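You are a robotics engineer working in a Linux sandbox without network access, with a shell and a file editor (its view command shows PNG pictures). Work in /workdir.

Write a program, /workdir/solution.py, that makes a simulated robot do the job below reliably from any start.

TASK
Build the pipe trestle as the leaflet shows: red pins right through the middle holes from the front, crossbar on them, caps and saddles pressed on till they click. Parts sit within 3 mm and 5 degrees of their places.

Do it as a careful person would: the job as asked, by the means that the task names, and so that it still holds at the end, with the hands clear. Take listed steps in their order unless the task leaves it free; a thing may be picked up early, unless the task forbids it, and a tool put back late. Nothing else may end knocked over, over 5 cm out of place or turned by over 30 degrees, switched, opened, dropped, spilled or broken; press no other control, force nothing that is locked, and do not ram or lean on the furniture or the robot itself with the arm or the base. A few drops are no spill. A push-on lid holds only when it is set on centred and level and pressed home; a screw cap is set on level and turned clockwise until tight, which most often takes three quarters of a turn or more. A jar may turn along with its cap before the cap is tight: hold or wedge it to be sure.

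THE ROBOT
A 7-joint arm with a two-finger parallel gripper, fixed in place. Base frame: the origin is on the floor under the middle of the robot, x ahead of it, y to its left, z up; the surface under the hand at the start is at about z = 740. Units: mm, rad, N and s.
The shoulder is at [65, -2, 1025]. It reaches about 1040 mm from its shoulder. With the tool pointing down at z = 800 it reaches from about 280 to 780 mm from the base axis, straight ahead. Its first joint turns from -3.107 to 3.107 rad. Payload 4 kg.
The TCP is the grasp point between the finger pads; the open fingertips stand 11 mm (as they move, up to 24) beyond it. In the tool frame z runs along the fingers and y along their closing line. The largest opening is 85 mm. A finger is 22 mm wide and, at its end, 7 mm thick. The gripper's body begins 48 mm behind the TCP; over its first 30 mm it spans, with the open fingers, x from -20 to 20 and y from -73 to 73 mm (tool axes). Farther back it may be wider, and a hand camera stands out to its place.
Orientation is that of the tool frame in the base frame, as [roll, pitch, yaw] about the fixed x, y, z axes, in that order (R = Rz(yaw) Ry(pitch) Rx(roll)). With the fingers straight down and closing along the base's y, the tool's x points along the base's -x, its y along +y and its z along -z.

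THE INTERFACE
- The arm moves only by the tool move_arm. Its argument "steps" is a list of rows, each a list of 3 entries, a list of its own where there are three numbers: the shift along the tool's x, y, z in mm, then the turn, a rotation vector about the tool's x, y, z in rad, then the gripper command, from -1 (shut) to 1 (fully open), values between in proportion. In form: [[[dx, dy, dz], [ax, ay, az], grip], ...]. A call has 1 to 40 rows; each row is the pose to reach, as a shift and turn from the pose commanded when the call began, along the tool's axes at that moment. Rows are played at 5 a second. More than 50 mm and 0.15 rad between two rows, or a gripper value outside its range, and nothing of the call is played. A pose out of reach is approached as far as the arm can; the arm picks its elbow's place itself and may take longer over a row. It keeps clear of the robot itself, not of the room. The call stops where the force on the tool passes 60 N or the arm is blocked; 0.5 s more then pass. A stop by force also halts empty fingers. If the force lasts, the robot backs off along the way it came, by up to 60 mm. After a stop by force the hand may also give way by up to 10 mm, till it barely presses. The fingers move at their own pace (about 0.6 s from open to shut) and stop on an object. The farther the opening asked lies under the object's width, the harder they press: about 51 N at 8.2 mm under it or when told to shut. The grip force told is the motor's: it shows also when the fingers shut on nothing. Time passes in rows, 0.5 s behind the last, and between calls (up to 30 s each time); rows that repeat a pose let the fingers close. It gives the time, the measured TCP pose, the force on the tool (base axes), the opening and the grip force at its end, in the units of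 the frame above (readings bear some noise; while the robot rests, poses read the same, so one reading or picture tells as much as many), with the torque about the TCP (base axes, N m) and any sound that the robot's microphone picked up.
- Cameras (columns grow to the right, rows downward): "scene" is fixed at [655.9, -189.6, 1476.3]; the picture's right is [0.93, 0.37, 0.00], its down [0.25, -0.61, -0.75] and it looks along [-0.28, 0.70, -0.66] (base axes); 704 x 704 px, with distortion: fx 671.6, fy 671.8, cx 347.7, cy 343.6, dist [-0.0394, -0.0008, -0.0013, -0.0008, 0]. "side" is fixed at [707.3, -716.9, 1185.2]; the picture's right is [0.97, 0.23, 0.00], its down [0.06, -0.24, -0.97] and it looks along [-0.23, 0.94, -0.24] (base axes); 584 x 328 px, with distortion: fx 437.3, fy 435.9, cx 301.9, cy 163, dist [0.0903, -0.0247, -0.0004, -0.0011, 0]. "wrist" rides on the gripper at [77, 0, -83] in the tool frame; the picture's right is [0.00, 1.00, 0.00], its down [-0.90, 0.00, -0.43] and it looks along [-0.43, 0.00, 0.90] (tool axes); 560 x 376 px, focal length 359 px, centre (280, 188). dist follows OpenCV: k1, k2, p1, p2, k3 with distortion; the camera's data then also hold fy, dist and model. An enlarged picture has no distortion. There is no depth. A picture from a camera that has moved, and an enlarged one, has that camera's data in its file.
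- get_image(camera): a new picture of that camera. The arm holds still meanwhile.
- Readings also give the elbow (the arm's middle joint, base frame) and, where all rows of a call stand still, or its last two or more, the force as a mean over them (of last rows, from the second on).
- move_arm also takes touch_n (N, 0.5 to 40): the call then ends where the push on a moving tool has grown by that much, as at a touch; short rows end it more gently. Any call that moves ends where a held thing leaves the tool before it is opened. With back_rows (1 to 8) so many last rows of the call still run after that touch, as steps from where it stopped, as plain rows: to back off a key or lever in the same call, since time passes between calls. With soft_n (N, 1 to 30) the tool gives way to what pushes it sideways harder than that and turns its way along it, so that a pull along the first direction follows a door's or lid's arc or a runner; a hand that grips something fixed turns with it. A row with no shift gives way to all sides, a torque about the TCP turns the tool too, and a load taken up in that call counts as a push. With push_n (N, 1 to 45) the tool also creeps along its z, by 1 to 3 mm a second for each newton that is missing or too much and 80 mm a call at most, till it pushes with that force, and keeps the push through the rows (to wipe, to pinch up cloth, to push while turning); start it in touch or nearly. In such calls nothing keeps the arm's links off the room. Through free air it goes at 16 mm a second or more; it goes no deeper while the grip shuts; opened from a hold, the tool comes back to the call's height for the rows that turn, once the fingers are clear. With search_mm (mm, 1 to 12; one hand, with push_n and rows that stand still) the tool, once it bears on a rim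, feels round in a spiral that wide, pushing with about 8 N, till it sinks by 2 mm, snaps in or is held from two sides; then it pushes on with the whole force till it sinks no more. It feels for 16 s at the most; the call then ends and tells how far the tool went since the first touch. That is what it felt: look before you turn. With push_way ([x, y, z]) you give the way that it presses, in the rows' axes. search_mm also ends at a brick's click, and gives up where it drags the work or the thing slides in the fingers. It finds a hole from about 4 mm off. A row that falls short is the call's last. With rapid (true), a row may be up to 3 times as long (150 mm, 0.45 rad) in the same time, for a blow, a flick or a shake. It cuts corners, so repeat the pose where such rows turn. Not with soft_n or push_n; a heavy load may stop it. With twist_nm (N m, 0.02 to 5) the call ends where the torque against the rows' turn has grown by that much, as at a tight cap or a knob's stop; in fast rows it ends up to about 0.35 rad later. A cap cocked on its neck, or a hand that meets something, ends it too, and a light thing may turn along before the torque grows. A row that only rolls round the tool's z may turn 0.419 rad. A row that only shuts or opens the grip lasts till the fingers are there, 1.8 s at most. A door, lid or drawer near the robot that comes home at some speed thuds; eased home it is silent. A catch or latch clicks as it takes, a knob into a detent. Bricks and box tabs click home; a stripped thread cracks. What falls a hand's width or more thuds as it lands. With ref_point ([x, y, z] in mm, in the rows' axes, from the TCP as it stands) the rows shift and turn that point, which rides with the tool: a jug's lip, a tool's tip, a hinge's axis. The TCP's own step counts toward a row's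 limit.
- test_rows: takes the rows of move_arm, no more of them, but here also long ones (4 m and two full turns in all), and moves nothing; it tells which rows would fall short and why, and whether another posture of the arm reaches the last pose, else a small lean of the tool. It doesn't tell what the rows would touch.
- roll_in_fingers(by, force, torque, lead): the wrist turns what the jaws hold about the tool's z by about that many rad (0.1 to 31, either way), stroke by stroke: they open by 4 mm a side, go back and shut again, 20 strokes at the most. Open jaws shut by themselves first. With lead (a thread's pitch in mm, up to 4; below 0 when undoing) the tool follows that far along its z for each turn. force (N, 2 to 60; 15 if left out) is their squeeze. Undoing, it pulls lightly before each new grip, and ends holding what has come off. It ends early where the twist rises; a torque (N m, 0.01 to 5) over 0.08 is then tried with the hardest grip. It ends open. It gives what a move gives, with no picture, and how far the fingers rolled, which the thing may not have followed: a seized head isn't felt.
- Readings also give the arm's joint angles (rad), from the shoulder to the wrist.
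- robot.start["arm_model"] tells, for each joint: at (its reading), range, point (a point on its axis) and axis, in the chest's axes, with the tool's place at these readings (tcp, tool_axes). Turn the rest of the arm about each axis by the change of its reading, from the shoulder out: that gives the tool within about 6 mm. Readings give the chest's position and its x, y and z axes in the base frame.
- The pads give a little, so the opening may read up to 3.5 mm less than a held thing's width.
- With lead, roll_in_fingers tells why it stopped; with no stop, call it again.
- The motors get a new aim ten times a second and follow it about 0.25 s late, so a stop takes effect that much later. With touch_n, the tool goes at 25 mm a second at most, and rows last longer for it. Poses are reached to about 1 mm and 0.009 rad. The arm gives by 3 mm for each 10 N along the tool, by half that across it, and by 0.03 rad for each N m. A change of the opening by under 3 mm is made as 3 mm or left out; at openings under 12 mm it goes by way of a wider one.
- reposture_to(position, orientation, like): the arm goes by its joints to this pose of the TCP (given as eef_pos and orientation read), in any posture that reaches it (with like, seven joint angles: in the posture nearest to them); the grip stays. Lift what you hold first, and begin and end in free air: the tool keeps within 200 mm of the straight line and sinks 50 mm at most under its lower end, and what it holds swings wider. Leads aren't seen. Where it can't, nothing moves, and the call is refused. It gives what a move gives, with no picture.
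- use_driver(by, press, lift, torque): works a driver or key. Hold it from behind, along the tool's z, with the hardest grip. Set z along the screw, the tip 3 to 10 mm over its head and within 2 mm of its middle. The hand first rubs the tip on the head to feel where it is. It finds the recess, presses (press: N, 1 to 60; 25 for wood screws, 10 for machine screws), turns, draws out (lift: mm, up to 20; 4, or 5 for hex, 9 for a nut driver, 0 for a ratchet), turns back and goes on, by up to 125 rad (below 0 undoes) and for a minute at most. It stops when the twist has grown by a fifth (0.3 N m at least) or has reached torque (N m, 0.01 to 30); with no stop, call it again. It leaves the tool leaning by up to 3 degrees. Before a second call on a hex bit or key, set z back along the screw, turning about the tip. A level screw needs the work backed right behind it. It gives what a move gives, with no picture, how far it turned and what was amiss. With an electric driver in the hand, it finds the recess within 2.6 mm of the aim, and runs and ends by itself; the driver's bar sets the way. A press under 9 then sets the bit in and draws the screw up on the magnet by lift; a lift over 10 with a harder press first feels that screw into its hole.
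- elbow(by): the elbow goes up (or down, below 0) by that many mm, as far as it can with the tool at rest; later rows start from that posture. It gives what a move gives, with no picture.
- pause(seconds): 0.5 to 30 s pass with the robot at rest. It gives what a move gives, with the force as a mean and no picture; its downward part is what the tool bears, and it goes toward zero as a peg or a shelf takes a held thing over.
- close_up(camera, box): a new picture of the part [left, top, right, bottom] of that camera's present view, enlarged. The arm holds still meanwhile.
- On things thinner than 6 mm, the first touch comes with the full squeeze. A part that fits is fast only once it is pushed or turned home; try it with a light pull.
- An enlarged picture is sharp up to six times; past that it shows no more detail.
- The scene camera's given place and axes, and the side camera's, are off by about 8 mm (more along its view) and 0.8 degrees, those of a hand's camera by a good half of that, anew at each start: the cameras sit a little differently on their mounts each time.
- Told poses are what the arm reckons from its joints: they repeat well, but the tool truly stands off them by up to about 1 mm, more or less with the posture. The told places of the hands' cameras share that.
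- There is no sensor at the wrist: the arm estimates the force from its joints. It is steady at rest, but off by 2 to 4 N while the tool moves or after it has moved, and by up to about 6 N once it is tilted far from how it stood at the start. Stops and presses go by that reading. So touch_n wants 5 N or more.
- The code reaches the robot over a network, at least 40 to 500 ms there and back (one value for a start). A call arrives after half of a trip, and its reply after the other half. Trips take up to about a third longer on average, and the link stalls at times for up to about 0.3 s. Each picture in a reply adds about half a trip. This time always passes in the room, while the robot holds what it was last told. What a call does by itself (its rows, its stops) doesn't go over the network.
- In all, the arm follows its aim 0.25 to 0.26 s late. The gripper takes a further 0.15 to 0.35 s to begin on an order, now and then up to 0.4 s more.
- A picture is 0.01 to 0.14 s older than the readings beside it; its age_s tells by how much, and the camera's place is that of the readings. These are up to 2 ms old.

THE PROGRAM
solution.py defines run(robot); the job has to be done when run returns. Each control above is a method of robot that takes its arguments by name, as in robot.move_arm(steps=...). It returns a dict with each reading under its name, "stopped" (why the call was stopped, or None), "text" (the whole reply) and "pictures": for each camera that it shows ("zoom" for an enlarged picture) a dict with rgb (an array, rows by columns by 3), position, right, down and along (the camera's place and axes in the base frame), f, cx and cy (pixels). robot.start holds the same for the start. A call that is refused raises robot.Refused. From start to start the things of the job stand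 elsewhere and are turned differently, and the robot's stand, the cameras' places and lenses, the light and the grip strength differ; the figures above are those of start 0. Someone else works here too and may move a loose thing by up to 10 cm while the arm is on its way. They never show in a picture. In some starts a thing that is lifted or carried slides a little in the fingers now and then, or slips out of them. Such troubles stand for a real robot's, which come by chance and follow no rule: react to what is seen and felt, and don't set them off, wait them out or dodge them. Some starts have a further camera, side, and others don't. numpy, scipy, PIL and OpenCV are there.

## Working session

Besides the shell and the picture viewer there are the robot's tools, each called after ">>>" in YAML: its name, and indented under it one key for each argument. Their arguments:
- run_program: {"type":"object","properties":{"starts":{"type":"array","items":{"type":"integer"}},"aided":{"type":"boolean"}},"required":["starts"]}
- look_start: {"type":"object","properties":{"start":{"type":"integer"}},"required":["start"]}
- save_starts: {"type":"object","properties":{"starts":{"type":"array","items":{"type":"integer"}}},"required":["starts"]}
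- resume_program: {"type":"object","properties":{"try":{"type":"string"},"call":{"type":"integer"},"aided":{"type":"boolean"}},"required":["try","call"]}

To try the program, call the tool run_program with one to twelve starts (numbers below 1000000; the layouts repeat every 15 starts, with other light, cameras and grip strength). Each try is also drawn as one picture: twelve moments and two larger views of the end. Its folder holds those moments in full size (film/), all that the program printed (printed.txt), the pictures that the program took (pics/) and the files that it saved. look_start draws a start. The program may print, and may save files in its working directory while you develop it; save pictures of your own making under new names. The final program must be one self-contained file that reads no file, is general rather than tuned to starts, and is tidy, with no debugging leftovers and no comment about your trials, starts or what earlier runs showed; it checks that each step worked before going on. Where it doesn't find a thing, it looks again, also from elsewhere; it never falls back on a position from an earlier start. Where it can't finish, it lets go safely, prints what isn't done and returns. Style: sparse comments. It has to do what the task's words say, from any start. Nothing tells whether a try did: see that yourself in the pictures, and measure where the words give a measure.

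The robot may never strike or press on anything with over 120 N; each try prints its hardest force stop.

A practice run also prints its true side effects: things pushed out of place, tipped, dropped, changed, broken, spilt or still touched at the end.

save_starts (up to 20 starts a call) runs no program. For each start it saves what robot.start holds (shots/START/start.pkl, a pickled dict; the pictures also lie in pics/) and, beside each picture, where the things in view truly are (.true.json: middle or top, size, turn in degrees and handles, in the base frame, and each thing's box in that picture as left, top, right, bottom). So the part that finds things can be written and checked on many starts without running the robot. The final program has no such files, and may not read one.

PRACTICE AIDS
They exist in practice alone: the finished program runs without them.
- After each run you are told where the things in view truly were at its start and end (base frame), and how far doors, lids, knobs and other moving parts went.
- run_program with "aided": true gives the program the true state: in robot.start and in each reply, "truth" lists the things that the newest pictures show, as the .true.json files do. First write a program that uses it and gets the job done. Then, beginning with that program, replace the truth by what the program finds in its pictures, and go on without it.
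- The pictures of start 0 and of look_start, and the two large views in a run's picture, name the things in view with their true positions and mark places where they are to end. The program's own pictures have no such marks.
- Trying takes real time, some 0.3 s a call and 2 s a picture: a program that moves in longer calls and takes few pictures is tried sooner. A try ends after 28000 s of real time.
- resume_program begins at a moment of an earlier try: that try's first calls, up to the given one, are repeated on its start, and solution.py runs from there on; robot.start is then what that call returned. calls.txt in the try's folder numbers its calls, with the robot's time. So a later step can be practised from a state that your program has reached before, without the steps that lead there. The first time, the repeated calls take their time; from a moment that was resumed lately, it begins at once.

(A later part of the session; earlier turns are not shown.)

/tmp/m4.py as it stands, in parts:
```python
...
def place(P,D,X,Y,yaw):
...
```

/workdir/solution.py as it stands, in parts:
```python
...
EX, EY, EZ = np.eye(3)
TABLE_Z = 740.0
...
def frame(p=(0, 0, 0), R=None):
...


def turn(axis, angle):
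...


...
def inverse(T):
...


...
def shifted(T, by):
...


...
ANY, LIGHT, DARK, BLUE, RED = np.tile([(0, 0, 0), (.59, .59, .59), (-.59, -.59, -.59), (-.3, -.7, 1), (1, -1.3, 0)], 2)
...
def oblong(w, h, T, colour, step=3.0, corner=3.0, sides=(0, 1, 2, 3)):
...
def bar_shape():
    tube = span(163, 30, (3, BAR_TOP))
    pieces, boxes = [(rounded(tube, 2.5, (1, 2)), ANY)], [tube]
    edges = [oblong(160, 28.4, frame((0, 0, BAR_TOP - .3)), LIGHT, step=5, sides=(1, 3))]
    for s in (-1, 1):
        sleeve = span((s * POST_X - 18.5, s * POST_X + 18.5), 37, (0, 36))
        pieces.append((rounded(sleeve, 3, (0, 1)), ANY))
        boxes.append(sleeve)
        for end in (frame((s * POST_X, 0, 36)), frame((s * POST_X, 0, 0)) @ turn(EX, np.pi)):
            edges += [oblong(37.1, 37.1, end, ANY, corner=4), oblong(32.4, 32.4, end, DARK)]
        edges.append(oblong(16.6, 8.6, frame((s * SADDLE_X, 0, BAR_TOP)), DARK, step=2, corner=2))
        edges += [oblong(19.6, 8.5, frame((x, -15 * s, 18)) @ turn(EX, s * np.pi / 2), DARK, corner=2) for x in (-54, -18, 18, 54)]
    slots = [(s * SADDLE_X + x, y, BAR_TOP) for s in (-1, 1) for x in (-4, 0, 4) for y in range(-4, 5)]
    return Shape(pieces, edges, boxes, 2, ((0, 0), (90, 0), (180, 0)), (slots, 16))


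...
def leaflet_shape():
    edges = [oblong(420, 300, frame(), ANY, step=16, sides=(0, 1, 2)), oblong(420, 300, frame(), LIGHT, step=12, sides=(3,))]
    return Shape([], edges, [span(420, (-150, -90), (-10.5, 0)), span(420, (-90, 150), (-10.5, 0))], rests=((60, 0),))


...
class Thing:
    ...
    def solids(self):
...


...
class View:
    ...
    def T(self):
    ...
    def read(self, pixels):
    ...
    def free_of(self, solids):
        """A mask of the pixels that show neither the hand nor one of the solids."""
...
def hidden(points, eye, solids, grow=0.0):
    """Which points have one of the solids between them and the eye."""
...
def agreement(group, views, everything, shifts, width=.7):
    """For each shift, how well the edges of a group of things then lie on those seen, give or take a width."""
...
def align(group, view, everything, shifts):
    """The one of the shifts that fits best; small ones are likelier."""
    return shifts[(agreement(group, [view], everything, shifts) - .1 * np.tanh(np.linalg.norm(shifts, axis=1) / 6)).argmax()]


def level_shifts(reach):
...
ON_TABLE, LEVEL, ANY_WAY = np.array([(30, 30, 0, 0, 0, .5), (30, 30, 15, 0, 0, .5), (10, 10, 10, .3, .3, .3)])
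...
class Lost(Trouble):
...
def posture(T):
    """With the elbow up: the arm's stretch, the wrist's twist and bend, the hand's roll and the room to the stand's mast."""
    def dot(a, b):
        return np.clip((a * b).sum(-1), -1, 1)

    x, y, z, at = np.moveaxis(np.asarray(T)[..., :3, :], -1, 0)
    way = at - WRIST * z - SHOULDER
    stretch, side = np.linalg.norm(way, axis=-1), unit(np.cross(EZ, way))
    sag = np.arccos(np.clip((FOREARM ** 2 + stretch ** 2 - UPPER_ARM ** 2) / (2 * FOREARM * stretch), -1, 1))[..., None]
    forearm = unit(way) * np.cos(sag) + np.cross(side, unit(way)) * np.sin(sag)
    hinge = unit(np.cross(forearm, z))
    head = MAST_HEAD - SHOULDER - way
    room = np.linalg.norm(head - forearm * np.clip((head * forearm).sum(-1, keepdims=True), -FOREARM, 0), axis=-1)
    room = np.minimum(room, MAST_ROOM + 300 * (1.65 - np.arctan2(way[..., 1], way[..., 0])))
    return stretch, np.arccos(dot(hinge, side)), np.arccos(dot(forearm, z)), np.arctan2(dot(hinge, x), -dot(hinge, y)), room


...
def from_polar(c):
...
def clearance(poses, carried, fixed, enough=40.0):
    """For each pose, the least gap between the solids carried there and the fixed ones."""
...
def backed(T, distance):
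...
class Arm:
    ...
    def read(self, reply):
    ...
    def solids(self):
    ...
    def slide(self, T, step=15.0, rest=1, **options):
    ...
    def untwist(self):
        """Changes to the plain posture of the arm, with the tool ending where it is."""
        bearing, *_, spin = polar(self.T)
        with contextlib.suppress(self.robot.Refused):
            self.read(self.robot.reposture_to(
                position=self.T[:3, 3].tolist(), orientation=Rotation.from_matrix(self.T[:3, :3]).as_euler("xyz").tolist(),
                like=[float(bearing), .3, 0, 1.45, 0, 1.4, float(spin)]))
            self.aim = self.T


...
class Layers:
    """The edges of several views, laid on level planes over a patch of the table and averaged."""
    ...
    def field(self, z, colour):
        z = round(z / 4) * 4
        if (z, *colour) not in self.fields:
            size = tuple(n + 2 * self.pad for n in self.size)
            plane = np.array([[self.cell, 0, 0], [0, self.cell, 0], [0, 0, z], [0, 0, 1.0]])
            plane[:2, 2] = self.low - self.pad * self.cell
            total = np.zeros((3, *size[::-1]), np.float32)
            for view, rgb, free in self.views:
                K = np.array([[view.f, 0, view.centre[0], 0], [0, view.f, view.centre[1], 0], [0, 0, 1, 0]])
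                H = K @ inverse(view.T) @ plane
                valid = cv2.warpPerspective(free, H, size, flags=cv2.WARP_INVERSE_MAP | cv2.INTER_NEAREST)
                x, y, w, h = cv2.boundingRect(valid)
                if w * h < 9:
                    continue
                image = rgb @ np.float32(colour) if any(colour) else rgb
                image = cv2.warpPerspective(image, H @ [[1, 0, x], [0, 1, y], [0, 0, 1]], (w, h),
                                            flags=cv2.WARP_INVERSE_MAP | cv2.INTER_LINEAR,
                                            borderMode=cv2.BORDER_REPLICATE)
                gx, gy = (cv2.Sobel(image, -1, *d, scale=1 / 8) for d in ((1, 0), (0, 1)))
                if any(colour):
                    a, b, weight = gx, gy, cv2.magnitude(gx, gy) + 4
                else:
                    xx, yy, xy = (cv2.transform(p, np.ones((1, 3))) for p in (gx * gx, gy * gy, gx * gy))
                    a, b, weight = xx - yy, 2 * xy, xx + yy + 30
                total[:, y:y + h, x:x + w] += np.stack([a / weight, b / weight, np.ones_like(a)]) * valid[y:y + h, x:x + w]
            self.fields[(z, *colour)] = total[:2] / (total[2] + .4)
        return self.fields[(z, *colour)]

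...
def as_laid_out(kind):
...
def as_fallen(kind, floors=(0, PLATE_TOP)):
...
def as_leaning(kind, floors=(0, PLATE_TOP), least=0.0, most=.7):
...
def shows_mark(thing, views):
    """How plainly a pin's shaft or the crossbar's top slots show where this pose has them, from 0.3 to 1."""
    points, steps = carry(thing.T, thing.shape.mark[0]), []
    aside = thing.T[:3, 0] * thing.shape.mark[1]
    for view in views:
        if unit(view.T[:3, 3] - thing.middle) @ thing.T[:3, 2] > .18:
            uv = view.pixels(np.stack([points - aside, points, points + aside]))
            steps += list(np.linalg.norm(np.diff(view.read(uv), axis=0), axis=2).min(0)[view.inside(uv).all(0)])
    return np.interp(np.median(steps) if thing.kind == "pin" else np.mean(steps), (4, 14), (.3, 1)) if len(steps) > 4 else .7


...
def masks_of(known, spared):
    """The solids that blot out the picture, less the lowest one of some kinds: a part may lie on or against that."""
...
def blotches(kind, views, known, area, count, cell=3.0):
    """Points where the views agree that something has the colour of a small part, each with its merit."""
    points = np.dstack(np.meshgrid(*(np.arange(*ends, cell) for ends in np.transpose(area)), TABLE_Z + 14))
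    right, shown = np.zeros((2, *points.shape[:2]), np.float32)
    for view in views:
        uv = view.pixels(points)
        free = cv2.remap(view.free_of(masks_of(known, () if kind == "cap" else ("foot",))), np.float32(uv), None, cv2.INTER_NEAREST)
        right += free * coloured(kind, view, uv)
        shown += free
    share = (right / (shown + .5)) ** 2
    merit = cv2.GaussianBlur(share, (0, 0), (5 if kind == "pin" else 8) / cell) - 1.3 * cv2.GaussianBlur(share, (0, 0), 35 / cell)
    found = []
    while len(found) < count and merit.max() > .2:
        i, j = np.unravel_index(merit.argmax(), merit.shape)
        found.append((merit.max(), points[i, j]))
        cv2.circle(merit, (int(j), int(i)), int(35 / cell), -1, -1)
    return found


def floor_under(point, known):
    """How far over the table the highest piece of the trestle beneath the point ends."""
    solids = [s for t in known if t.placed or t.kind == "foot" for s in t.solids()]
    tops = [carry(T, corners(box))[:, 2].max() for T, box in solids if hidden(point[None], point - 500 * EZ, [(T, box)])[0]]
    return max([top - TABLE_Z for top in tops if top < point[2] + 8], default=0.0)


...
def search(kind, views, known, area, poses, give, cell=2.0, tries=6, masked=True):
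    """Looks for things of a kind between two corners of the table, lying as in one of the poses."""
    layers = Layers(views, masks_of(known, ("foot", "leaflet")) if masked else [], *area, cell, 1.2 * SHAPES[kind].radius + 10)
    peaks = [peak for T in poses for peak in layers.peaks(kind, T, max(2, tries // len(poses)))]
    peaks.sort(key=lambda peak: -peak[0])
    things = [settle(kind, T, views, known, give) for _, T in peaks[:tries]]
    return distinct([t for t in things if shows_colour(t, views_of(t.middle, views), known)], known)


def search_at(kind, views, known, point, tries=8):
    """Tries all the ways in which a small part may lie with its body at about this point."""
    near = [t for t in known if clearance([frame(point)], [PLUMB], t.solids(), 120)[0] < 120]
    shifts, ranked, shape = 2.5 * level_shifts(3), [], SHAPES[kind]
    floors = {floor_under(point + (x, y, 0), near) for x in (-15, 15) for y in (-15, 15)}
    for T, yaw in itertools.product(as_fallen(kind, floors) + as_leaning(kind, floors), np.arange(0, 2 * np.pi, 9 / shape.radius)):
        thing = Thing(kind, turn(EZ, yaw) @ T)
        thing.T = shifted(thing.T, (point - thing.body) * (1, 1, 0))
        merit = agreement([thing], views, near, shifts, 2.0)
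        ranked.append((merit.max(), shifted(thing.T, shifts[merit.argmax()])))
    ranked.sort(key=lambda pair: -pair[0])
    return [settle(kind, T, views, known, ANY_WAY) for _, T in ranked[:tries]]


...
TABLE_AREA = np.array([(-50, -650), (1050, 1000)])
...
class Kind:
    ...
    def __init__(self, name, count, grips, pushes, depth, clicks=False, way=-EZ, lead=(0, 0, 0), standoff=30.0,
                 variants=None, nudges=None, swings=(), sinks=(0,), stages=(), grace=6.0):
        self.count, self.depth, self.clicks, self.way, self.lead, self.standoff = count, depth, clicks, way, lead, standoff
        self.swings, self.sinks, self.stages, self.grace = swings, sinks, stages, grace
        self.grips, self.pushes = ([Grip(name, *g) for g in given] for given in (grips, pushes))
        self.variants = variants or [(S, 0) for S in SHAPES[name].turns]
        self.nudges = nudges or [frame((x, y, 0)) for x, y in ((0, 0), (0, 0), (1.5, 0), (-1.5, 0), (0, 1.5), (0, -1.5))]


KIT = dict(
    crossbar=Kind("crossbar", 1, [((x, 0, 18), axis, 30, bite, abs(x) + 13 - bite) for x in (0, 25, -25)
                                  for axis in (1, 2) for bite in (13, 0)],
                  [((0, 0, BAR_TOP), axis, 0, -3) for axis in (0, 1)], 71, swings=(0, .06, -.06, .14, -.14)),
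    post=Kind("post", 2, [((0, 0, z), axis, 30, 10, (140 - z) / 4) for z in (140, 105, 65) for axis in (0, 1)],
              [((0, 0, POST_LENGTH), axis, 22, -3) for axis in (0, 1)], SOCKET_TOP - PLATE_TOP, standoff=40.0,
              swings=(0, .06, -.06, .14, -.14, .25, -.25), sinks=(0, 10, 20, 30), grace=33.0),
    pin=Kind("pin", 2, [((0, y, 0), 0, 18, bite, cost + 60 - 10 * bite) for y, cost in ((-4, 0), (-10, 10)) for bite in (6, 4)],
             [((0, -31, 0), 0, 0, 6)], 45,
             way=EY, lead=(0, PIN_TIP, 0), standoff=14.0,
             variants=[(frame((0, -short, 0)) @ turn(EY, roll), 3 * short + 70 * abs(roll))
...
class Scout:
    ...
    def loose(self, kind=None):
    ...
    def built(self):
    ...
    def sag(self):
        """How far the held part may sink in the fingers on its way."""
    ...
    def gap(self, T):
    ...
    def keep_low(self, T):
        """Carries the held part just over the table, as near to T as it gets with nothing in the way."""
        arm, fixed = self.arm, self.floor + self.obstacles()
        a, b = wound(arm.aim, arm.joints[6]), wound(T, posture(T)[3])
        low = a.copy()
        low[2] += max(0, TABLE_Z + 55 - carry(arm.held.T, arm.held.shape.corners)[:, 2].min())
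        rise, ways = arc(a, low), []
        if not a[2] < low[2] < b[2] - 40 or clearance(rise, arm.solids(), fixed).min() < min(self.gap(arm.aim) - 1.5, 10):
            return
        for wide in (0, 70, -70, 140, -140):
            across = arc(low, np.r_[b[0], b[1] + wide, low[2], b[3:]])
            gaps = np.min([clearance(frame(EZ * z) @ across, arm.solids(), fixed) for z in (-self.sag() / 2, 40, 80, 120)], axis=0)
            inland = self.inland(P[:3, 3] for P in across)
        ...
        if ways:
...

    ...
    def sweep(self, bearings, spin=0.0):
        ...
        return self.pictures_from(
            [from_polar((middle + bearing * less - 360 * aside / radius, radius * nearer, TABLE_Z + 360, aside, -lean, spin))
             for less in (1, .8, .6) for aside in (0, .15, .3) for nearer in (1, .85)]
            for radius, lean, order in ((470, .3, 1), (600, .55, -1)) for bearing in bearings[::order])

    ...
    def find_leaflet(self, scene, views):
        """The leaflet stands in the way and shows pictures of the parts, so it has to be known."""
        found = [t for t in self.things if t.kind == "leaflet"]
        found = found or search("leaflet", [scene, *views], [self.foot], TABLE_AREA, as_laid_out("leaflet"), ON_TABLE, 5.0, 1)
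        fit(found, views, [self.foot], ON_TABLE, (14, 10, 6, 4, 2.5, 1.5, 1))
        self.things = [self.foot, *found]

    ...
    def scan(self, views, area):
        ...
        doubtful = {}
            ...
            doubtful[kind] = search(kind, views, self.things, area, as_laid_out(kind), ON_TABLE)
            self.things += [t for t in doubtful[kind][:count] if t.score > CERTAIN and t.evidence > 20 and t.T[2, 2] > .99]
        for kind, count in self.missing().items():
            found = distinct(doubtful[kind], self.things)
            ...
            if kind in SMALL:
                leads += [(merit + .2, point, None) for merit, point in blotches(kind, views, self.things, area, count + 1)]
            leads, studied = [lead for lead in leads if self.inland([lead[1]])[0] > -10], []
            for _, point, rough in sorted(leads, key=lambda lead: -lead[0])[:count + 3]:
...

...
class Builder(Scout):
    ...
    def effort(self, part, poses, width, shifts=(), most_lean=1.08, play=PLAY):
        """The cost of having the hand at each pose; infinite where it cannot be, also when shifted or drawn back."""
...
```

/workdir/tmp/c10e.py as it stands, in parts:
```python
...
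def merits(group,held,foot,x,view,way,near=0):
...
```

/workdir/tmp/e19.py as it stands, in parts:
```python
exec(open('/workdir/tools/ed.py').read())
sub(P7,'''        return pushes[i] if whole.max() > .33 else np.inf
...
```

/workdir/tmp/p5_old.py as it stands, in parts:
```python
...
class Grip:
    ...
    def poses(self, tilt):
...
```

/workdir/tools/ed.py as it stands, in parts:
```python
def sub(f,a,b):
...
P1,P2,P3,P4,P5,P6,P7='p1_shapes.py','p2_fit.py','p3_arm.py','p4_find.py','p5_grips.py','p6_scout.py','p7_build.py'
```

```bash
cd /workdir && cat dev/p7_build.py; cat tools/ed.py; cat tools/build.py
```

```text
# ---------------------------------------------------------------- building

class Builder(Scout):
    def __init__(self, robot):
        super().__init__(robot)
        self.as_gripped, self.failed_grips = None, []

    # Planning

    def effort(self, part, poses, width, shifts=(), most_lean=1.08, play=PLAY):
        """The cost of having the hand at each pose; infinite where it cannot be, also when shifted or drawn back."""
        lean = np.arccos(np.clip(-poses[:, 2, 2], -1, 1))
        stops = [poses @ frame((0, 0, -back)) for back in (0, HOVER / 2, HOVER)]
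        stops = np.stack(stops + [frame(shift) @ poses for shift in shifts], 1)
        fine = np.flatnonzero(lean < most_lean)
        fine = fine[reachable(stops[fine]).all(1)]
        fine = fine[clearance(poses[fine], hand(width)[:2] + hand(width + play), self.floor, 3) > 2]
        gap = clearance(stops[fine].reshape(-1, 4, 4), hand(width + play), self.obstacles(part), 20)
        gap = gap.reshape(-1, stops.shape[1]).min(1)
        _, twist, _, roll, _ = posture(poses[fine])
        cost = np.full(len(poses), np.inf)
        cost[fine] = np.where(gap > 1.5, 50 * lean[fine] * (1 + lean[fine]) + 8 * twist + roll ** 2 + 60 / np.maximum(gap, 1), np.inf)
        for T in self.failed_grips:
            cost += 80 * ((np.linalg.norm(poses[:, :3, 3] - T[:3, 3], axis=1) < 15) & (poses[:, :3, 0] @ T[:3, 0] > .95))
        return cost

    def efforts(self, part, T, **options):
        """The cost of each of the kind's grips on the part standing at T."""
        costs = []
        for grip in KIT[part.kind].grips:
            lever = np.hypot(*(T[:2, :3] @ (grip.point - part.shape.middle)))
            costs.append(self.effort(part, T @ grip.poses, grip.width, **options) + grip.cost + (lever / 8) ** 2)
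        return np.concatenate(costs)

    def free_spots(self, part):
        """Up to three bare spots of the table, well apart; where it can be, with room for the part however it lies."""
        radius = np.hypot(*(GRID - SHOULDER)[:, :2].T)
        within = GRID[self.bare & (radius > 380) & (radius < 680) & ~(GRID[:, :2] % 30).any(1)]
        chosen = []
        for reach in (part.shape.radius + 15, 40):
            spots = [p for p in within if self.bare[np.linalg.norm(GRID - p, axis=1) < reach].mean() > .98]
            room = clearance([frame(p) for p in spots], [PLUMB], self.floor[1:] + self.obstacles(part), reach + 50)
            costs = [np.linalg.norm(p - part.middle) / 6 + abs(np.hypot(*(p - SHOULDER)[:2]) - 540) / 4 for p in spots]
            for i in np.argsort(costs - room):
                if len(chosen) < 3 and room[i] > reach and all(np.linalg.norm(spots[i] - p) > 100 for p in chosen):
                    chosen.append(spots[i])
        return chosen

    def has_room(self, part, T):
        there = Thing(part.kind, T)
        return (clearance([frame()], there.solids(), self.floor[1:] + self.obstacles(part))[0] > 14
                and self.bare[hidden(GRID, there.middle + 3000 * EZ, there.solids(), 14)].mean() > .92)

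    def resting_places(self, part):
        """Ways to set the part down, as the pose when let go and the pose once it lies. The crossbar may tip over."""
        shape, tips = part.shape, (0, .65, -.65) if part.kind == "crossbar" else (0,)
        square = [R for R in shape.rests if np.abs(R).max(1).min() > .999]
        for spot, R, quarter in itertools.product(self.free_spots(part), square, range(4)):
            R = rot(EZ * (polar(frame(spot))[0] + quarter * np.pi / 2)) @ R
            if self.has_room(part, shape.resting(R, spot[:2])):
                for S, tip in itertools.product(shape.turns, tips):
                    yield tuple(shape.resting(R @ S[:3, :3] @ rot(EX * angle), spot[:2]) for angle in (tip, 0))

    def plan(self, part, place):
        """A grip for the part, with either its pose at the seat or a resting place that gets it nearer to one."""
        kind = KIT[part.kind]
        grips = [(grip, G) for grip in kind.grips for G in grip.poses]
        shifts = [-place.way * kind.depth / 2, -place.way * (kind.depth + kind.standoff)]
        seats = np.array([self.efforts(part, place.goal @ S, shifts=shifts, most_lean=.6) + cost for S, cost in kind.variants])
        if part.kind == "pin":  # its tilt shows best with the camera on the side of its tip
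            seats += [45 * (G[1, 0] < 0) for _, G in grips]
        take, onward = self.efforts(part, part.T), seats.min(0)
        rests = list(self.resting_places(part)) if (take + onward).min() > 150 else []
        if rests:
            put = np.array([self.efforts(part, T, play=SLIGHT) + 70 + 30 * apart(T, lying)[1] for T, lying in rests])
            retake = np.array([self.efforts(part, lying) for _, lying in rests])
            for _ in range(3):
                detours = put + (retake + onward).min(1)[:, None]
                onward = np.minimum(onward, detours.min(0))
        k = (take + onward).argmin()
        log("plan", place, "cost", (take + onward)[k], "rests", len(rests), "direct", onward[k] == seats[:, k].min(), "w", grips[k][0].width, grips[k][0].point, "lean", np.degrees(np.arccos(min(1, -(part.T @ grips[k][1])[2, 2]))), "side", grips[k][1][1, 0])  #dbg
        if np.isinf((take + onward)[k]):
            return None
        if onward[k] < seats[:, k].min():
            return *grips[k], None, rests[detours[:, k].argmin()]
        return *grips[k], kind.variants[seats[:, k].argmin()][0], None

    def awkward_grip(self, part):
        """Any grip, even one that comes askew or takes the part shallowly, with the pose in which it then holds it."""
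        options, own, pivot = [], Thing(part.kind, frame()).solids(), frame((0, 0, 14))
        twists = (0, .3, -.3, .6, -.6) if part.kind in SMALL else (0,)
        for grip, lean, twist, back in itertools.product(KIT[part.kind].grips, np.linspace(-.48, .48, 9), twists, (0, 3, 6, 10)):
            askew = np.hypot(lean, twist)
            width = grip.width * (1 + askew / 2)
            poses = grip.poses @ backed(pivot @ turn((lean, 0, twist), 1) @ inverse(pivot), back)
            costs = self.effort(part, part.T @ poses, width) + grip.cost + 200 * askew + 8 * back
            options += [(costs[k], grip, width, poses[k], backed(grip.poses[k], back)) for k in np.flatnonzero(costs < np.inf)]
        for _, grip, width, G, hold in sorted(options, key=lambda option: option[0]):
            if (clearance([G], hand(width + PLAY), own)[0] > 2
                    and all(clearance([G], [pad], own)[0] < -4 for pad in hand(grip.width / 3)[:2])):
                log("awkward", part.kind, grip.point, "cost", _, "askew", apart(G, hold)[1])  #dbg
                return grip, G, hold

    # Handling

    def confirm(self, part, shifts, give):
        """Measures a loose part from where the hand is and tells how far off it was."""
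        view, before = self.snap(top_spots(part), 15), part.T
        self.refit(part, [view], give)
        stayed = part.T, part.score, 1.2 * part.evidence
        part.T = shifted(before, align([part], view, self.things, shifts))
        if self.refit(part, [view]) < LIKELY or part.evidence < stayed[2]:
            part.T, part.score = stayed[:2]
        return np.linalg.norm(part.middle - carry(before, part.shape.middle)) if part.score > LIKELY else np.inf

    def take(self, part, grip, G, hold):
        arm, spare = self.arm, grip.width * apart(G, hold)[1] / 2
        arm.opening = grip.width + spare + PLAY
        self.failed_grips.append(part.T @ G)
        self.go(backed(part.T @ G, HOVER))
        if self.confirm(part, level_shifts(6), ON_TABLE) > 9:
            raise Lost(part, "is not where it was")
        T = part.T @ G
        arm.slide(backed(T, HOVER - 20), rest=0)
        if arm.slide(T, rest=0, touch_n=10):
            arm.trim(T)
            along = np.outer(np.arange(-110, 110), unit(np.cross(T[:3, 1], EZ)))
            if self.confirm(part, along, np.array([.5, .5, 0, 0, 0, .01])) < 3:
                arm.set_opening(0)
        if arm.opening or not -4 < arm.width - grip.width < 4 + 2 * spare:
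            self.let_go(grip.width + spare + PLAY)
            raise Lost(part, "could not be gripped")
        self.failed_grips.pop()
        slack = inverse(arm.T) @ T
        arm.held, arm.held_width = part, min(arm.width, grip.width)
        arm.in_hand = self.as_gripped = frame(slack[:3, 3] * (1, 0, 1), rot(rotvec(slack[:3, :3]) * EY)) @ inverse(hold)
        posts = [solid for t in self.built() if t.kind == "post" for solid in t.solids()]
        if part.kind == "pin" and clearance([frame()], part.solids(), posts)[0] < -2:
            T = shifted(T, -55 * part.T[:3, 1])
            arm.slide(T, 5)
        lifted, drawn = shifted(T, 40 * EZ), backed(T, HOVER / 2)
        arm.slide(lifted if reachable(lifted) and self.gap(lifted) >= self.gap(drawn) else drawn)

    def let_go(self, opening):
        self.arm.held = None
        self.arm.set_opening(opening)
        self.arm.back_off()

    def check_hold(self):
        """Sees how the part sits in the fingers: it may have sunk, or swung with its heavy end down."""
        arm, part, kind = self.arm, self.arm.held, KIT[self.arm.held.kind]
        part.T = before = arm.T @ self.as_gripped
        across, pads = arm.T[:3, 1], carry(arm.T, (0, 0, 12))
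        level = unit(np.cross(across, EZ))
        axes = np.c_[level, across, np.cross(level, across)]
        lever = np.cross(part.middle - pads, across)[2]
        droop, doubt = across * np.copysign(1, lever), 1.15 if abs(lever) > 8 else 1.35
        view = self.snap(carry(part.T, part.shape.corners[:8] if part.kind == "pin" else part.shape.corners), 12)
        part.T = shifted(before, align([part], view, self.things, np.outer(np.arange(40), -axes[:, 2])))
        score = self.refit(part, [view], np.array([.15, 1, 5, 0, 0, 0]), axes=axes)
        risen = (part.T - before)[:3, 3] @ axes[:, 2] > 1.5
        sunk, evidence, swung = part.T if score > .3 and not risen else before, max(part.evidence, 0) * doubt, before
        log_hold(self, before, "sunk")  #dbg
        for (swing, turning), sink in itertools.product([(0, 0)] + [(swing, .2) for swing in kind.swings], kind.sinks):
            part.T = frame(pads, rot(droop * swing)) @ shifted(before, -pads - sink * axes[:, 2])
            part.T = shifted(part.T, align([part], view, self.things, level_shifts(12 if turning == 0 else 8)[:, [0, 2, 1]] @ axes.T / 2))
            fit([part], [view], self.others(part), np.array([1.5, 1, 4, 0, turning, 0]), (2, 1.5, 1, .7, .5, .5), axes)
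            log_hold(self, before, "swung")  #dbg
            if turning and part.evidence > evidence:
                swung, evidence = part.T, part.evidence
            elif not turning and part.evidence > evidence + 5:
                sunk, evidence = part.T, part.evidence * doubt
        part.T = swung if apart(before, swung)[1] > .03 else sunk
        arm.in_hand = inverse(arm.T) @ part.T
        log_hold(self, before, "chosen")  #dbg

    def set_down(self, T, lying):
        arm, part = self.arm, self.arm.held
        self.go(shifted(T @ inverse(arm.in_hand), 45 * EZ))
        self.check_hold()
        arm.trim(shifted(T @ inverse(arm.in_hand), 35 * EZ))
        arm.slide(shifted(T @ inverse(arm.in_hand), -15 * EZ), 3, touch_n=6)
        self.let_go(arm.width + (PLAY if self.gap(arm.T) > 6 else SLIGHT))
        part.T, self.things = lying, self.others(part)
        self.study(part.kind, part.body, lying)
        if part.kind in self.missing():
            raise Lost(part, "did not stay where it was put")

    def put_away(self):
        """Sets the held part down on a free spot, if possible so that it is easily taken again."""
        part, G = self.arm.held, inverse(self.arm.in_hand)
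        rests = [rest for rest in self.resting_places(part) if np.allclose(*rest)]
        costs = self.effort(part, np.array([shifted(T @ G, 3 * EZ) for T, _ in rests]).reshape(-1, 4, 4), self.arm.width)
        if not np.isfinite(costs).any():
            raise Trouble(f"there is no room to set the {part.kind} down")
        costs += [min(self.efforts(part, T).min(), 300) for T, _ in rests]
        self.set_down(*rests[costs.argmin()])

    def make_room(self, part):
        """Moves a part that is hard to get at to a free spot, or else a loose one that hems it in."""
        gaps = {t: clearance([frame()], part.solids(), t.solids())[0] for t in self.loose()}
        for thing in sorted((t for t in gaps if gaps[t] < 30), key=lambda t: (t is not part, gaps[t])):
            if grip := self.awkward_grip(thing):
                self.take(thing, *grip)
                return self.put_away()
        raise Lost(part, "lies where no grip suits it", 3)

    def sight(self, place, host, R):
        """Measures the thing that takes the part, with the hand turned as it will be there."""
        give = np.array([3, 3, 0, 0, 0, .02 if host.kind == "post" else .002])
        for again in (False, True):
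            view, before, fits = self.look(host, place.mouth(host), R, 10 if host.kind == "post" else 25), host.T, []
            starts = [align(group, view, self.things, level_shifts(6)) for group in (self.built(), [host])]
            for shift, doubt in zip([*starts, 0], (0, .08, .08)):
                host.T = shifted(before, shift)
                fits.append((self.refit(host, [view], give) - doubt, host.T))
            score, host.T = max(fits, key=lambda pair: pair[0])
            if score > LIKELY and (again or apart(before, host.T)[0] < 3.5):
                return
            host.T = before
            if not again:
                self.follow_foot()
        raise Trouble(f"the {host.kind} is not where it was")

    def follow_foot(self):
        self.find_foot(self.views_round(self.foot.middle, FOUR_SIDES, (400,)))

    def given_way(self, place):
        """How far the trestle has been pushed back at the place, turning about its far end."""
        view, pivot = self.snap(), self.foot.T @ frame((-1.5 * place.x, 0, 0))
        pushes, merits = np.arange(-3, 20), []
        log_align(self.built(), view, self.things, pushes)  #dbg
        for push in pushes:
            moved = [Thing(t.kind, pivot @ turn(EZ, push / (2.5 * place.x)) @ inverse(pivot) @ t.T) for t in self.built()]
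            merits.append([agreement(group, [view], [*moved, self.arm.held], np.outer((-.25, .25), place.way)).max()
                           for group in (moved, moved[:1])])
        whole, foot = np.transpose(merits)
        i, j = (np.argmax(merit - .1 * np.tanh(np.abs(pushes) / 6)) for merit in (whole, foot))
        if j < i and foot[j] > max(.6, foot[i] + .15):  # a post's top may be too near the lens to be trusted
            return pushes[j]
        if whole.max() > .33:
            return pushes[i]
        sees_into_post = np.linalg.norm(view.T[:3, 3] - place.mouth(place.hosts[0]).mean(0)) < 22
        return 0 if sees_into_post else np.inf

    def enters(self, place, T):
        """Goes in by stages and tells whether the trestle stayed; it slides too easily for a miss to be felt."""
        kind, before = KIT[place.kind], min(self.given_way(place), 1)
        for depth in kind.stages:
            if not self.arm.slide(shifted(T, place.way * (depth - kind.depth)), 3, touch_n=9):
                return False
            pushed = self.given_way(place)
            log("stage", depth, pushed - before); log_stage(self)  #dbg
            if pushed > before + 3:
                return False
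        return True

    def insert(self, place, S):
        arm, part, kind = self.arm, self.arm.held, KIT[place.kind]
        for nudge in kind.nudges:
            for host in place.hosts:
                self.sight(place, host, (place.goal @ S @ inverse(arm.in_hand))[:3, :3])
            goal, way = place.goal @ nudge @ S, place.way
            self.go(shifted(goal @ inverse(arm.in_hand), -way * (kind.depth + kind.standoff)))
            self.check_hold()
            T, clicks = goal @ inverse(arm.in_hand), arm.clicks
            mouth, left = shifted(T, -way * (kind.depth + 5)), kind.depth
            if not reachable([T, mouth], .1).all():
                raise Trouble(f"the {part.kind} has swung too far in the fingers")
            arm.trim(mouth, carry(arm.in_hand, kind.lead))
            for force in (8, 12) if not kind.stages or self.enters(place, T) else ():
                arm.slide(shifted(T, way * 4), 3, touch_n=force)
                left = (goal - part.T)[:3, 3] @ way
                log("left", place, left, (goal - part.T)[:3, 3], "F", arm.force)  #dbg
                if not 6 < left < kind.depth - 8:
                    break
            if left < kind.grace:
                if kind.clicks and arm.clicks == clicks:
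                    arm.press(way, 28)
                place.part, place.clicked, part.placed = part, arm.clicks > clicks, True
                self.let_go(arm.width + 12)
                part.T = shifted(place.goal, -way * max(0, place.misfit(part)[0]))
                return
            arm.slide(shifted(T, -way * (kind.depth + kind.standoff)), 6)
            if kind.stages:
                self.follow_foot()
        raise Trouble(f"the {part.kind} does not go in")

    def push_home(self, place):
        """Pushes the part on with the fingertips."""
        arm, part, kind, way = self.arm, place.part, KIT[place.kind], place.way
        travel = max(0, place.misfit(part)[0])
        options = [(cost, push.width, T) for push in kind.pushes for T, cost in
                   zip(part.T @ push.poses, self.effort(part, part.T @ push.poses, push.width, [way * (travel + 3)], .5))]
        cost, width, T = min(options, key=lambda option: option[0])
        if np.isinf(cost):
            raise Trouble(f"the fingertips cannot get at the {part.kind}")
        arm.opening, clicks = width, arm.clicks
        self.go(backed(T, 35))
        if not arm.slide(T, 5, touch_n=10):
            arm.back_off()
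            return
        arm.trim(T)
        arm.slide(shifted(T, way * (travel + 18 if kind.clicks else travel + 9)), 3, touch_n=8 if place.kind == "pin" else 12)
        if kind.clicks and arm.clicks == clicks:
            arm.press(way, 45)
        if kind.clicks and arm.clicks == clicks:
            arm.slide(shifted(arm.aim, way * 5), 1.5, rest=0)
        log("pushed", place, "clicks", arm.clicks - clicks, "F", arm.force)  #dbg
        place.clicked |= arm.clicks > clicks
        arm.slide(T, rest=2)
        arm.slide(backed(T, 35))
        part.T = place.goal

    def secure(self, place):
        """Checks that the part sits in its place, and pushes it home where it does not."""
        part, kind = place.part, KIT[place.kind]
        for pushes in range(4):
            view = self.look(part, top_spots(part), self.arm.aim[:3, :3])
            before, along = part.T, np.outer(np.arange(-6 - round(place.misfit(part)[0]), 12), -place.way)
            for shifts in (along, np.vstack(along[:, None] + level_shifts(3))):
                part.T = before
                part.T = shifted(before, align([part], view, self.things, shifts))
                if self.refit(part, [view], np.array([2, 2, 2, .01, .01, .03])) > LIKELY:
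                    break
            short, aside, askew = place.misfit(part)
            log("!! misfit", place, "short", short, "aside", aside, "askew", np.degrees(askew), "score", float(part.score), "clicked", place.clicked)  #dbg
            if part.score < .35 or aside > 4 or askew > .15:
                break
            if short < (3.5 if place.clicked else 2) and (place.clicked or not kind.clicks or pushes > 1):
                part.T = place.goal
                return
            if pushes < 3:
                self.push_home(place)
        place.part, part.placed = None, False
        raise Lost(part, "does not sit right")

    def candidates(self, place):
        """The loose parts for a place: first any that has fallen, then the nearest."""
        if not self.loose(place.kind):
            self.scan(self.sweep((.9, .45, 0, -.45, -.9), -.6), TABLE_AREA)
        if not self.loose(place.kind):
            raise Lost(Thing(place.kind, place.goal), "is not to be seen", 2)
        return sorted(self.loose(place.kind), key=lambda t: (t.T[2, 2] > .999, np.linalg.norm(t.middle - place.goal[:3, 3])))

    def bring(self, place):
        """Takes a part to its place, or one step nearer to a grip that suits the place."""
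        parts = self.candidates(place)
        for part in parts:
            if plan := self.plan(part, place):
                grip, G, S, rest = plan
                self.take(part, grip, G, G)
                return self.set_down(*rest) if rest else self.insert(place, S)
        self.make_room(parts[0])

    def fill(self, place):
        sought, troubles = None, []
        for _ in range(24):
            try:
                if sought:
                    self.find_again(sought, place)
                    sought = None
                    for prop in place.props:
                        self.fill(prop)
                if self.arm.held:
                    self.put_away()
                if not place.part:
                    self.bring(place)
                if place.part:
                    return self.secure(place)
            except Trouble as trouble:
                print(f"{place}: {trouble}")
                log("!! trouble", place, trouble)  #dbg
                sought = trouble.thing if isinstance(trouble, Lost) else sought
                troubles.append(str(trouble))
                if troubles.count(str(trouble)) > trouble.patience:
                    break
        raise Trouble(f"the {place} could not be fitted")

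    def prepare(self):
        for last in (False, False, True):
            try:
                return self.survey()
            except Trouble as trouble:
                if last:
                    raise
                print(f"Looking round: {trouble}")

    def withdraw(self):
        """Lets go of anything held and lifts the hand clear."""
        arm = self.arm
        with contextlib.suppress(Trouble):
            if arm.held:
                self.put_away()
        with contextlib.suppress(Trouble):
            if arm.held:
                arm.slide(shifted(arm.aim, EZ * (TABLE_Z - arm.aim[2, 3])), 5, touch_n=8)
                self.let_go(arm.width + PLAY)
        with contextlib.suppress(Trouble):
            self.go(self.parked())


def run(robot):
    builder, left = Builder(robot), ["the whole trestle"]
    try:
        builder.prepare()
        left = places_on(builder.foot)
        while left:
            builder.fill(left[0])
            left.pop(0)
    except Trouble as trouble:
        print(f"Stopped: {trouble}. Not done:", ", ".join(map(str, left)))
    else:
        print("The trestle is built.")
    builder.withdraw()
def sub(f,a,b):
    f='/workdir/dev/'+f; s=open(f).read(); assert s.count(a)==1,(f,a,s.count(a)); open(f,'w').write(s.replace(a,b))
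def between(f,a,b,new):
    f='/workdir/dev/'+f; s=open(f).read(); i=s.index(a); j=s.index(b,i) if b else len(s); open(f,'w').write(s[:i]+new+s[j:])
P1,P2,P3,P4,P5,P6,P7='p1_shapes.py','p2_fit.py','p3_arm.py','p4_find.py','p5_grips.py','p6_scout.py','p7_build.py'
#!/usr/bin/env python3
"""build.py [final|dev|aided]"""
import sys,glob,re
mode=sys.argv[1] if len(sys.argv)>1 else 'dev'
src=''.join(open(f).read() for f in sorted(glob.glob('/workdir/dev/p[0-9]_*.py')))
if mode=='final':
    src=''.join(l for l in src.splitlines(True) if '#dbg' not in l)
else:
    src+='\n\n'+open('/workdir/dev/log.py').read()
    for extra in sys.argv[2:]: src+='\n\n'+open('/workdir/dev/'+extra+'.py').read()
compile(src,'solution.py','exec')
open('/workdir/solution.py','w').write(src); print(mode,len(src.splitlines()),'lines')
```

```bash
cd /workdir && cp -r dev /tmp/dev_c12 && python3 tools/build.py final && cp solution.py /tmp/final_before.py && cat > /tmp/e20.py <<'EOF'
exec(open('/workdir/tools/ed.py').read())
sub(P1,"DARK, corner=2) for x in (-54, -18, 18, 54)]","DARK, corner=2)\n                  for x in (-54, -18, 18, 54)]")
sub(P1,"sides=(0, 1, 2)), oblong(420, 300, frame(), LIGHT","sides=(0, 1, 2)),\n             oblong(420, 300, frame(), LIGHT")
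sub(P2,"    return shifts[(agreement(group, [view], everything, shifts) - .1 * np.tanh(np.linalg.norm(shifts, axis=1) / 6)).argmax()]",
 "    merit = agreement(group, [view], everything, shifts)\n    return shifts[(merit - .1 * np.tanh(np.linalg.norm(shifts, axis=1) / 6)).argmax()]")
sub(P3,"With the elbow up: the arm's stretch, the wrist's twist and bend, the hand's roll and the room to the stand's mast.",
 "With the elbow up: the arm's stretch, the wrist's twist and bend, the hand's roll and the room to the mast.")
sub(P3,"    return stretch, np.arccos(dot(hinge, side)), np.arccos(dot(forearm, z)), np.arctan2(dot(hinge, x), -dot(hinge, y)), room",
 "    roll = np.arctan2(dot(hinge, x), -dot(hinge, y))\n    return stretch, np.arccos(dot(hinge, side)), np.arccos(dot(forearm, z)), roll, room")
sub(P3,"position=self.T[:3, 3].tolist(), orientation=Rotation","position=self.T[:3, 3].tolist(),\n                orientation=Rotation")
sub(P4,"                total[:, y:y + h, x:x + w] += np.stack([a / weight, b / weight, np.ones_like(a)]) * valid[y:y + h, x:x + w]",
 "                patch = np.s_[..., y:y + h, x:x + w]\n                total[patch] += np.stack([a / weight, b / weight, np.ones_like(a)]) * valid[patch]")
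sub(P4,"    return np.interp(np.median(steps) if thing.kind == \"pin\" else np.mean(steps), (4, 14), (.3, 1)) if len(steps) > 4 else .7",
 "    average = np.median if thing.kind == \"pin\" else np.mean\n    return np.interp(average(steps), (4, 14), (.3, 1)) if len(steps) > 4 else .7")
sub(P4,"""    right, shown = np.zeros((2, *points.shape[:2]), np.float32)
""","""    right, shown = np.zeros((2, *points.shape[:2]), np.float32)
    masks = masks_of(known, () if kind == "cap" else ("foot",))
""")
sub(P4,"view.free_of(masks_of(known, () if kind == \"cap\" else (\"foot\",)))","view.free_of(masks)")
sub(P4,"    merit = cv2.GaussianBlur(share, (0, 0), (5 if kind == \"pin\" else 8) / cell) - 1.3 * cv2.GaussianBlur(share, (0, 0), 35 / cell)\n    found = []",
 "    spot, ground = (cv2.GaussianBlur(share, (0, 0), blur / cell) for blur in (5 if kind == \"pin\" else 8, 35))\n    merit, found = spot - 1.3 * ground, []")
sub(P4,"[:, 2].max() for T, box in solids if hidden(","[:, 2].max()\n            for T, box in solids if hidden(")
sub(P4,"    layers = Layers(views, masks_of(known, (\"foot\", \"leaflet\")) if masked else [], *area,",
 "    masks = masks_of(known, (\"foot\", \"leaflet\")) if masked else []\n    layers = Layers(views, masks, *area,")
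sub(P4,"    for T, yaw in itertools.product(as_fallen(kind, floors) + as_leaning(kind, floors), np.arange",
 "    poses = as_fallen(kind, floors) + as_leaning(kind, floors)\n    for T, yaw in itertools.product(poses, np.arange")
sub(P5,"        self.count, self.depth, self.clicks, self.way, self.lead, self.standoff = count, depth, clicks, way, lead, standoff\n",
 "        self.count, self.depth, self.clicks = count, depth, clicks\n        self.way, self.lead, self.standoff = way, lead, standoff\n")
sub(P5,"        self.nudges = nudges or [frame((x, y, 0)) for x, y in ((0, 0)","        self.nudges = nudges or [frame((x, y, 0))\n                                 for x, y in ((0, 0)")
sub(P5,"cost + 60 - 10 * bite) for y, cost in","cost + 60 - 10 * bite)\n                        for y, cost in")
sub(P5,"[((0, -31, 0), 0, 0, 6)], 45,\n             way=EY","[((0, -31, 0), 0, 0, 6)], 45, way=EY")
sub(P6,"        if not a[2] < low[2] < b[2] - 40 or clearance(rise, arm.solids(), fixed).min() < min(self.gap(arm.aim) - 1.5, 10):\n",
 "        if (not a[2] < low[2] < b[2] - 40\n                or clearance(rise, arm.solids(), fixed).min() < min(self.gap(arm.aim) - 1.5, 10)):\n")
sub(P6,"arm.solids(), fixed) for z in (-self.sag()","arm.solids(), fixed)\n                           for z in (-self.sag()")
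sub(P6,"            [from_polar((middle + bearing * less - 360 * aside / radius, radius * nearer, TABLE_Z + 360, aside, -lean, spin))\n",
 "            [from_polar((middle + bearing * less - 360 * aside / radius, radius * nearer, TABLE_Z + 360,\n                         aside, -lean, spin))\n")
sub(P6,"""        found = [t for t in self.things if t.kind == "leaflet"]
        found = found or search("leaflet", [scene, *views], [self.foot], TABLE_AREA, as_laid_out("leaflet"), ON_TABLE, 5.0, 1)
""","""        found = [t for t in self.things if t.kind == "leaflet"] or search(
            "leaflet", [scene, *views], [self.foot], TABLE_AREA, as_laid_out("leaflet"), ON_TABLE, 5.0, 1)
""")
sub(P6,"""            self.things += [t for t in doubtful[kind][:count] if t.score""","""            self.things += [t for t in doubtful[kind][:count]\n                            if t.score""")
sub(P6,"(merit + .2, point, None) for merit","(merit + .2, point, None)\n                          for merit")
sub(P7,"        cost[fine] = np.where(gap > 1.5, 50 * lean[fine] * (1 + lean[fine]) + 8 * twist + roll ** 2 + 60 / np.maximum(gap, 1), np.inf)\n",
 "        strain = 50 * lean[fine] * (1 + lean[fine]) + 8 * twist + roll ** 2\n        cost[fine] = np.where(gap > 1.5, strain + 60 / np.maximum(gap, 1), np.inf)\n")
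sub(P7,"            cost += 80 * ((np.linalg.norm(poses[:, :3, 3] - T[:3, 3], axis=1) < 15) & (poses[:, :3, 0] @ T[:3, 0] > .95))\n",
 "            near = np.linalg.norm(poses[:, :3, 3] - T[:3, 3], axis=1) < 15\n            cost += 80 * (near & (poses[:, :3, 0] @ T[:3, 0] > .95))\n")
sub(P7,"most_lean=.6) + cost for S, cost in kind.variants])","most_lean=.6) + cost\n                          for S, cost in kind.variants])")
sub(P7,"        for grip, lean, twist, back in itertools.product(KIT[part.kind].grips, np.linspace(-.48, .48, 9), twists, (0, 3, 6, 10)):\n",
 "        leans = np.linspace(-.48, .48, 9)\n        for grip, lean, twist, back in itertools.product(KIT[part.kind].grips, leans, twists, (0, 3, 6, 10)):\n")
sub(P7,"backed(grip.poses[k], back)) for k in","backed(grip.poses[k], back))\n                        for k in")
sub(P7,"            part.T = shifted(part.T, align([part], view, self.things, level_shifts(12 if turning == 0 else 8)[:, [0, 2, 1]] @ axes.T / 2))\n",
 "            shifts = level_shifts(8 if turning else 12)[:, [0, 2, 1]] @ axes.T / 2\n            part.T = shifted(part.T, align([part], view, self.things, shifts))\n")
sub(P7,"        costs = self.effort(part, np.array([shifted(T @ G, 3 * EZ) for T, _ in rests]).reshape(-1, 4, 4), self.arm.width)\n",
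 "        poses = np.array([shifted(T @ G, 3 * EZ) for T, _ in rests]).reshape(-1, 4, 4)\n        costs = self.effort(part, poses, self.arm.width)\n")
sub(P7,"""            merits.append([agreement(group, [view], [*moved, self.arm.held], np.outer((-.25, .25), place.way)).max()
""","""            merits.append([agreement(group, [view], [*moved, self.arm.held], np.outer((-.25, .25), place.way)).max()
""")
sub(P7,"            moved = [Thing(t.kind, pivot @ turn(EZ, push / (2.5 * place.x)) @ inverse(pivot) @ t.T) for t in self.built()]\n",
 "            change = pivot @ turn(EZ, push / (2.5 * place.x)) @ inverse(pivot)\n            moved = [Thing(t.kind, change @ t.T) for t in self.built()]\n")
sub(P7,"""        options = [(cost, push.width, T) for push in kind.pushes for T, cost in
                   zip(part.T @ push.poses, self.effort(part, part.T @ push.poses, push.width, [way * (travel + 3)], .5))]
""","""        options = [(cost, push.width, T) for push in kind.pushes for T, cost in zip(
            part.T @ push.poses, self.effort(part, part.T @ push.poses, push.width, [way * (travel + 3)], .5))]
""")
sub(P7,"        arm.slide(shifted(T, way * (travel + 18 if kind.clicks else travel + 9)), 3, touch_n=8 if place.kind == \"pin\" else 12)\n",
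 "        beyond = 18 if kind.clicks else 9\n        arm.slide(shifted(T, way * (travel + beyond)), 3, touch_n=8 if place.kind == \"pin\" else 12)\n")
sub(P7,"        return sorted(self.loose(place.kind), key=lambda t: (t.T[2, 2]","        return sorted(self.loose(place.kind),\n                      key=lambda t: (t.T[2, 2]")
EOF
python3 /tmp/e20.py && python3 tools/build.py final && awk 'length>120 {print FNR": "length": "$0}' solution.py; python3 - <<'EOF'
import ast,difflib
a=ast.unparse(ast.parse(open('/tmp/final_before.py').read())).splitlines()
b=ast.unparse(ast.parse(open('/workdir/solution.py').read())).splitlines()
print('\n'.join(l for l in difflib.unified_diff(a,b,lineterm='',n=0) if not l.startswith('@@')))
EOF
python3 -m pyflakes solution.py 2>&1 | head
```

```text
final 1908 lines
final 1936 lines
--- 
+++ 
-    return shifts[(agreement(group, [view], everything, shifts) - 0.1 * np.tanh(np.linalg.norm(shifts, axis=1) / 6)).argmax()]
+    merit = agreement(group, [view], everything, shifts)
+    return shifts[(merit - 0.1 * np.tanh(np.linalg.norm(shifts, axis=1) / 6)).argmax()]
-    """With the elbow up: the arm's stretch, the wrist's twist and bend, the hand's roll and the room to the stand's mast."""
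+    """With the elbow up: the arm's stretch, the wrist's twist and bend, the hand's roll and the room to the mast."""
-    return (stretch, np.arccos(dot(hinge, side)), np.arccos(dot(forearm, z)), np.arctan2(dot(hinge, x), -dot(hinge, y)), room)
+    roll = np.arctan2(dot(hinge, x), -dot(hinge, y))
+    return (stretch, np.arccos(dot(hinge, side)), np.arccos(dot(forearm, z)), roll, room)
-                total[:, y:y + h, x:x + w] += np.stack([a / weight, b / weight, np.ones_like(a)]) * valid[y:y + h, x:x + w]
+                patch = np.s_[..., y:y + h, x:x + w]
+                total[patch] += np.stack([a / weight, b / weight, np.ones_like(a)]) * valid[patch]
-    return np.interp(np.median(steps) if thing.kind == 'pin' else np.mean(steps), (4, 14), (0.3, 1)) if len(steps) > 4 else 0.7
+    average = np.median if thing.kind == 'pin' else np.mean
+    return np.interp(average(steps), (4, 14), (0.3, 1)) if len(steps) > 4 else 0.7
+    masks = masks_of(known, () if kind == 'cap' else ('foot',))
-        free = cv2.remap(view.free_of(masks_of(known, () if kind == 'cap' else ('foot',))), np.float32(uv), None, cv2.INTER_NEAREST)
+        free = cv2.remap(view.free_of(masks), np.float32(uv), None, cv2.INTER_NEAREST)
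-    merit = cv2.GaussianBlur(share, (0, 0), (5 if kind == 'pin' else 8) / cell) - 1.3 * cv2.GaussianBlur(share, (0, 0), 35 / cell)
-    found = []
+    spot, ground = (cv2.GaussianBlur(share, (0, 0), blur / cell) for blur in (5 if kind == 'pin' else 8, 35))
+    merit, found = (spot - 1.3 * ground, [])
-    layers = Layers(views, masks_of(known, ('foot', 'leaflet')) if masked else [], *area, cell, 1.2 * SHAPES[kind].radius + 10)
+    masks = masks_of(known, ('foot', 'leaflet')) if masked else []
+    layers = Layers(views, masks, *area, cell, 1.2 * SHAPES[kind].radius + 10)
-    for T, yaw in itertools.product(as_fallen(kind, floors) + as_leaning(kind, floors), np.arange(0, 2 * np.pi, 9 / shape.radius)):
+    poses = as_fallen(kind, floors) + as_leaning(kind, floors)
+    for T, yaw in itertools.product(poses, np.arange(0, 2 * np.pi, 9 / shape.radius)):
-        self.count, self.depth, self.clicks, self.way, self.lead, self.standoff = (count, depth, clicks, way, lead, standoff)
+        self.count, self.depth, self.clicks = (count, depth, clicks)
+        self.way, self.lead, self.standoff = (way, lead, standoff)
-        found = [t for t in self.things if t.kind == 'leaflet']
-        found = found or search('leaflet', [scene, *views], [self.foot], TABLE_AREA, as_laid_out('leaflet'), ON_TABLE, 5.0, 1)
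+        found = [t for t in self.things if t.kind == 'leaflet'] or search('leaflet', [scene, *views], [self.foot], TABLE_AREA, as_laid_out('leaflet'), ON_TABLE, 5.0, 1)
-        cost[fine] = np.where(gap > 1.5, 50 * lean[fine] * (1 + lean[fine]) + 8 * twist + roll ** 2 + 60 / np.maximum(gap, 1), np.inf)
+        strain = 50 * lean[fine] * (1 + lean[fine]) + 8 * twist + roll ** 2
+        cost[fine] = np.where(gap > 1.5, strain + 60 / np.maximum(gap, 1), np.inf)
-            cost += 80 * ((np.linalg.norm(poses[:, :3, 3] - T[:3, 3], axis=1) < 15) & (poses[:, :3, 0] @ T[:3, 0] > 0.95))
+            near = np.linalg.norm(poses[:, :3, 3] - T[:3, 3], axis=1) < 15
+            cost += 80 * (near & (poses[:, :3, 0] @ T[:3, 0] > 0.95))
-        for grip, lean, twist, back in itertools.product(KIT[part.kind].grips, np.linspace(-0.48, 0.48, 9), twists, (0, 3, 6, 10)):
+        leans = np.linspace(-0.48, 0.48, 9)
+        for grip, lean, twist, back in itertools.product(KIT[part.kind].grips, leans, twists, (0, 3, 6, 10)):
-            part.T = shifted(part.T, align([part], view, self.things, level_shifts(12 if turning == 0 else 8)[:, [0, 2, 1]] @ axes.T / 2))
+            shifts = level_shifts(8 if turning else 12)[:, [0, 2, 1]] @ axes.T / 2
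+            part.T = shifted(part.T, align([part], view, self.things, shifts))
-        costs = self.effort(part, np.array([shifted(T @ G, 3 * EZ) for T, _ in rests]).reshape(-1, 4, 4), self.arm.width)
+        poses = np.array([shifted(T @ G, 3 * EZ) for T, _ in rests]).reshape(-1, 4, 4)
+        costs = self.effort(part, poses, self.arm.width)
-            moved = [Thing(t.kind, pivot @ turn(EZ, push / (2.5 * place.x)) @ inverse(pivot) @ t.T) for t in self.built()]
+            change = pivot @ turn(EZ, push / (2.5 * place.x)) @ inverse(pivot)
+            moved = [Thing(t.kind, change @ t.T) for t in self.built()]
-        arm.slide(shifted(T, way * (travel + 18 if kind.clicks else travel + 9)), 3, touch_n=8 if place.kind == 'pin' else 12)
+        beyond = 18 if kind.clicks else 9
+        arm.slide(shifted(T, way * (travel + beyond)), 3, touch_n=8 if place.kind == 'pin' else 12)
python3.13: No module named pyflakes
```

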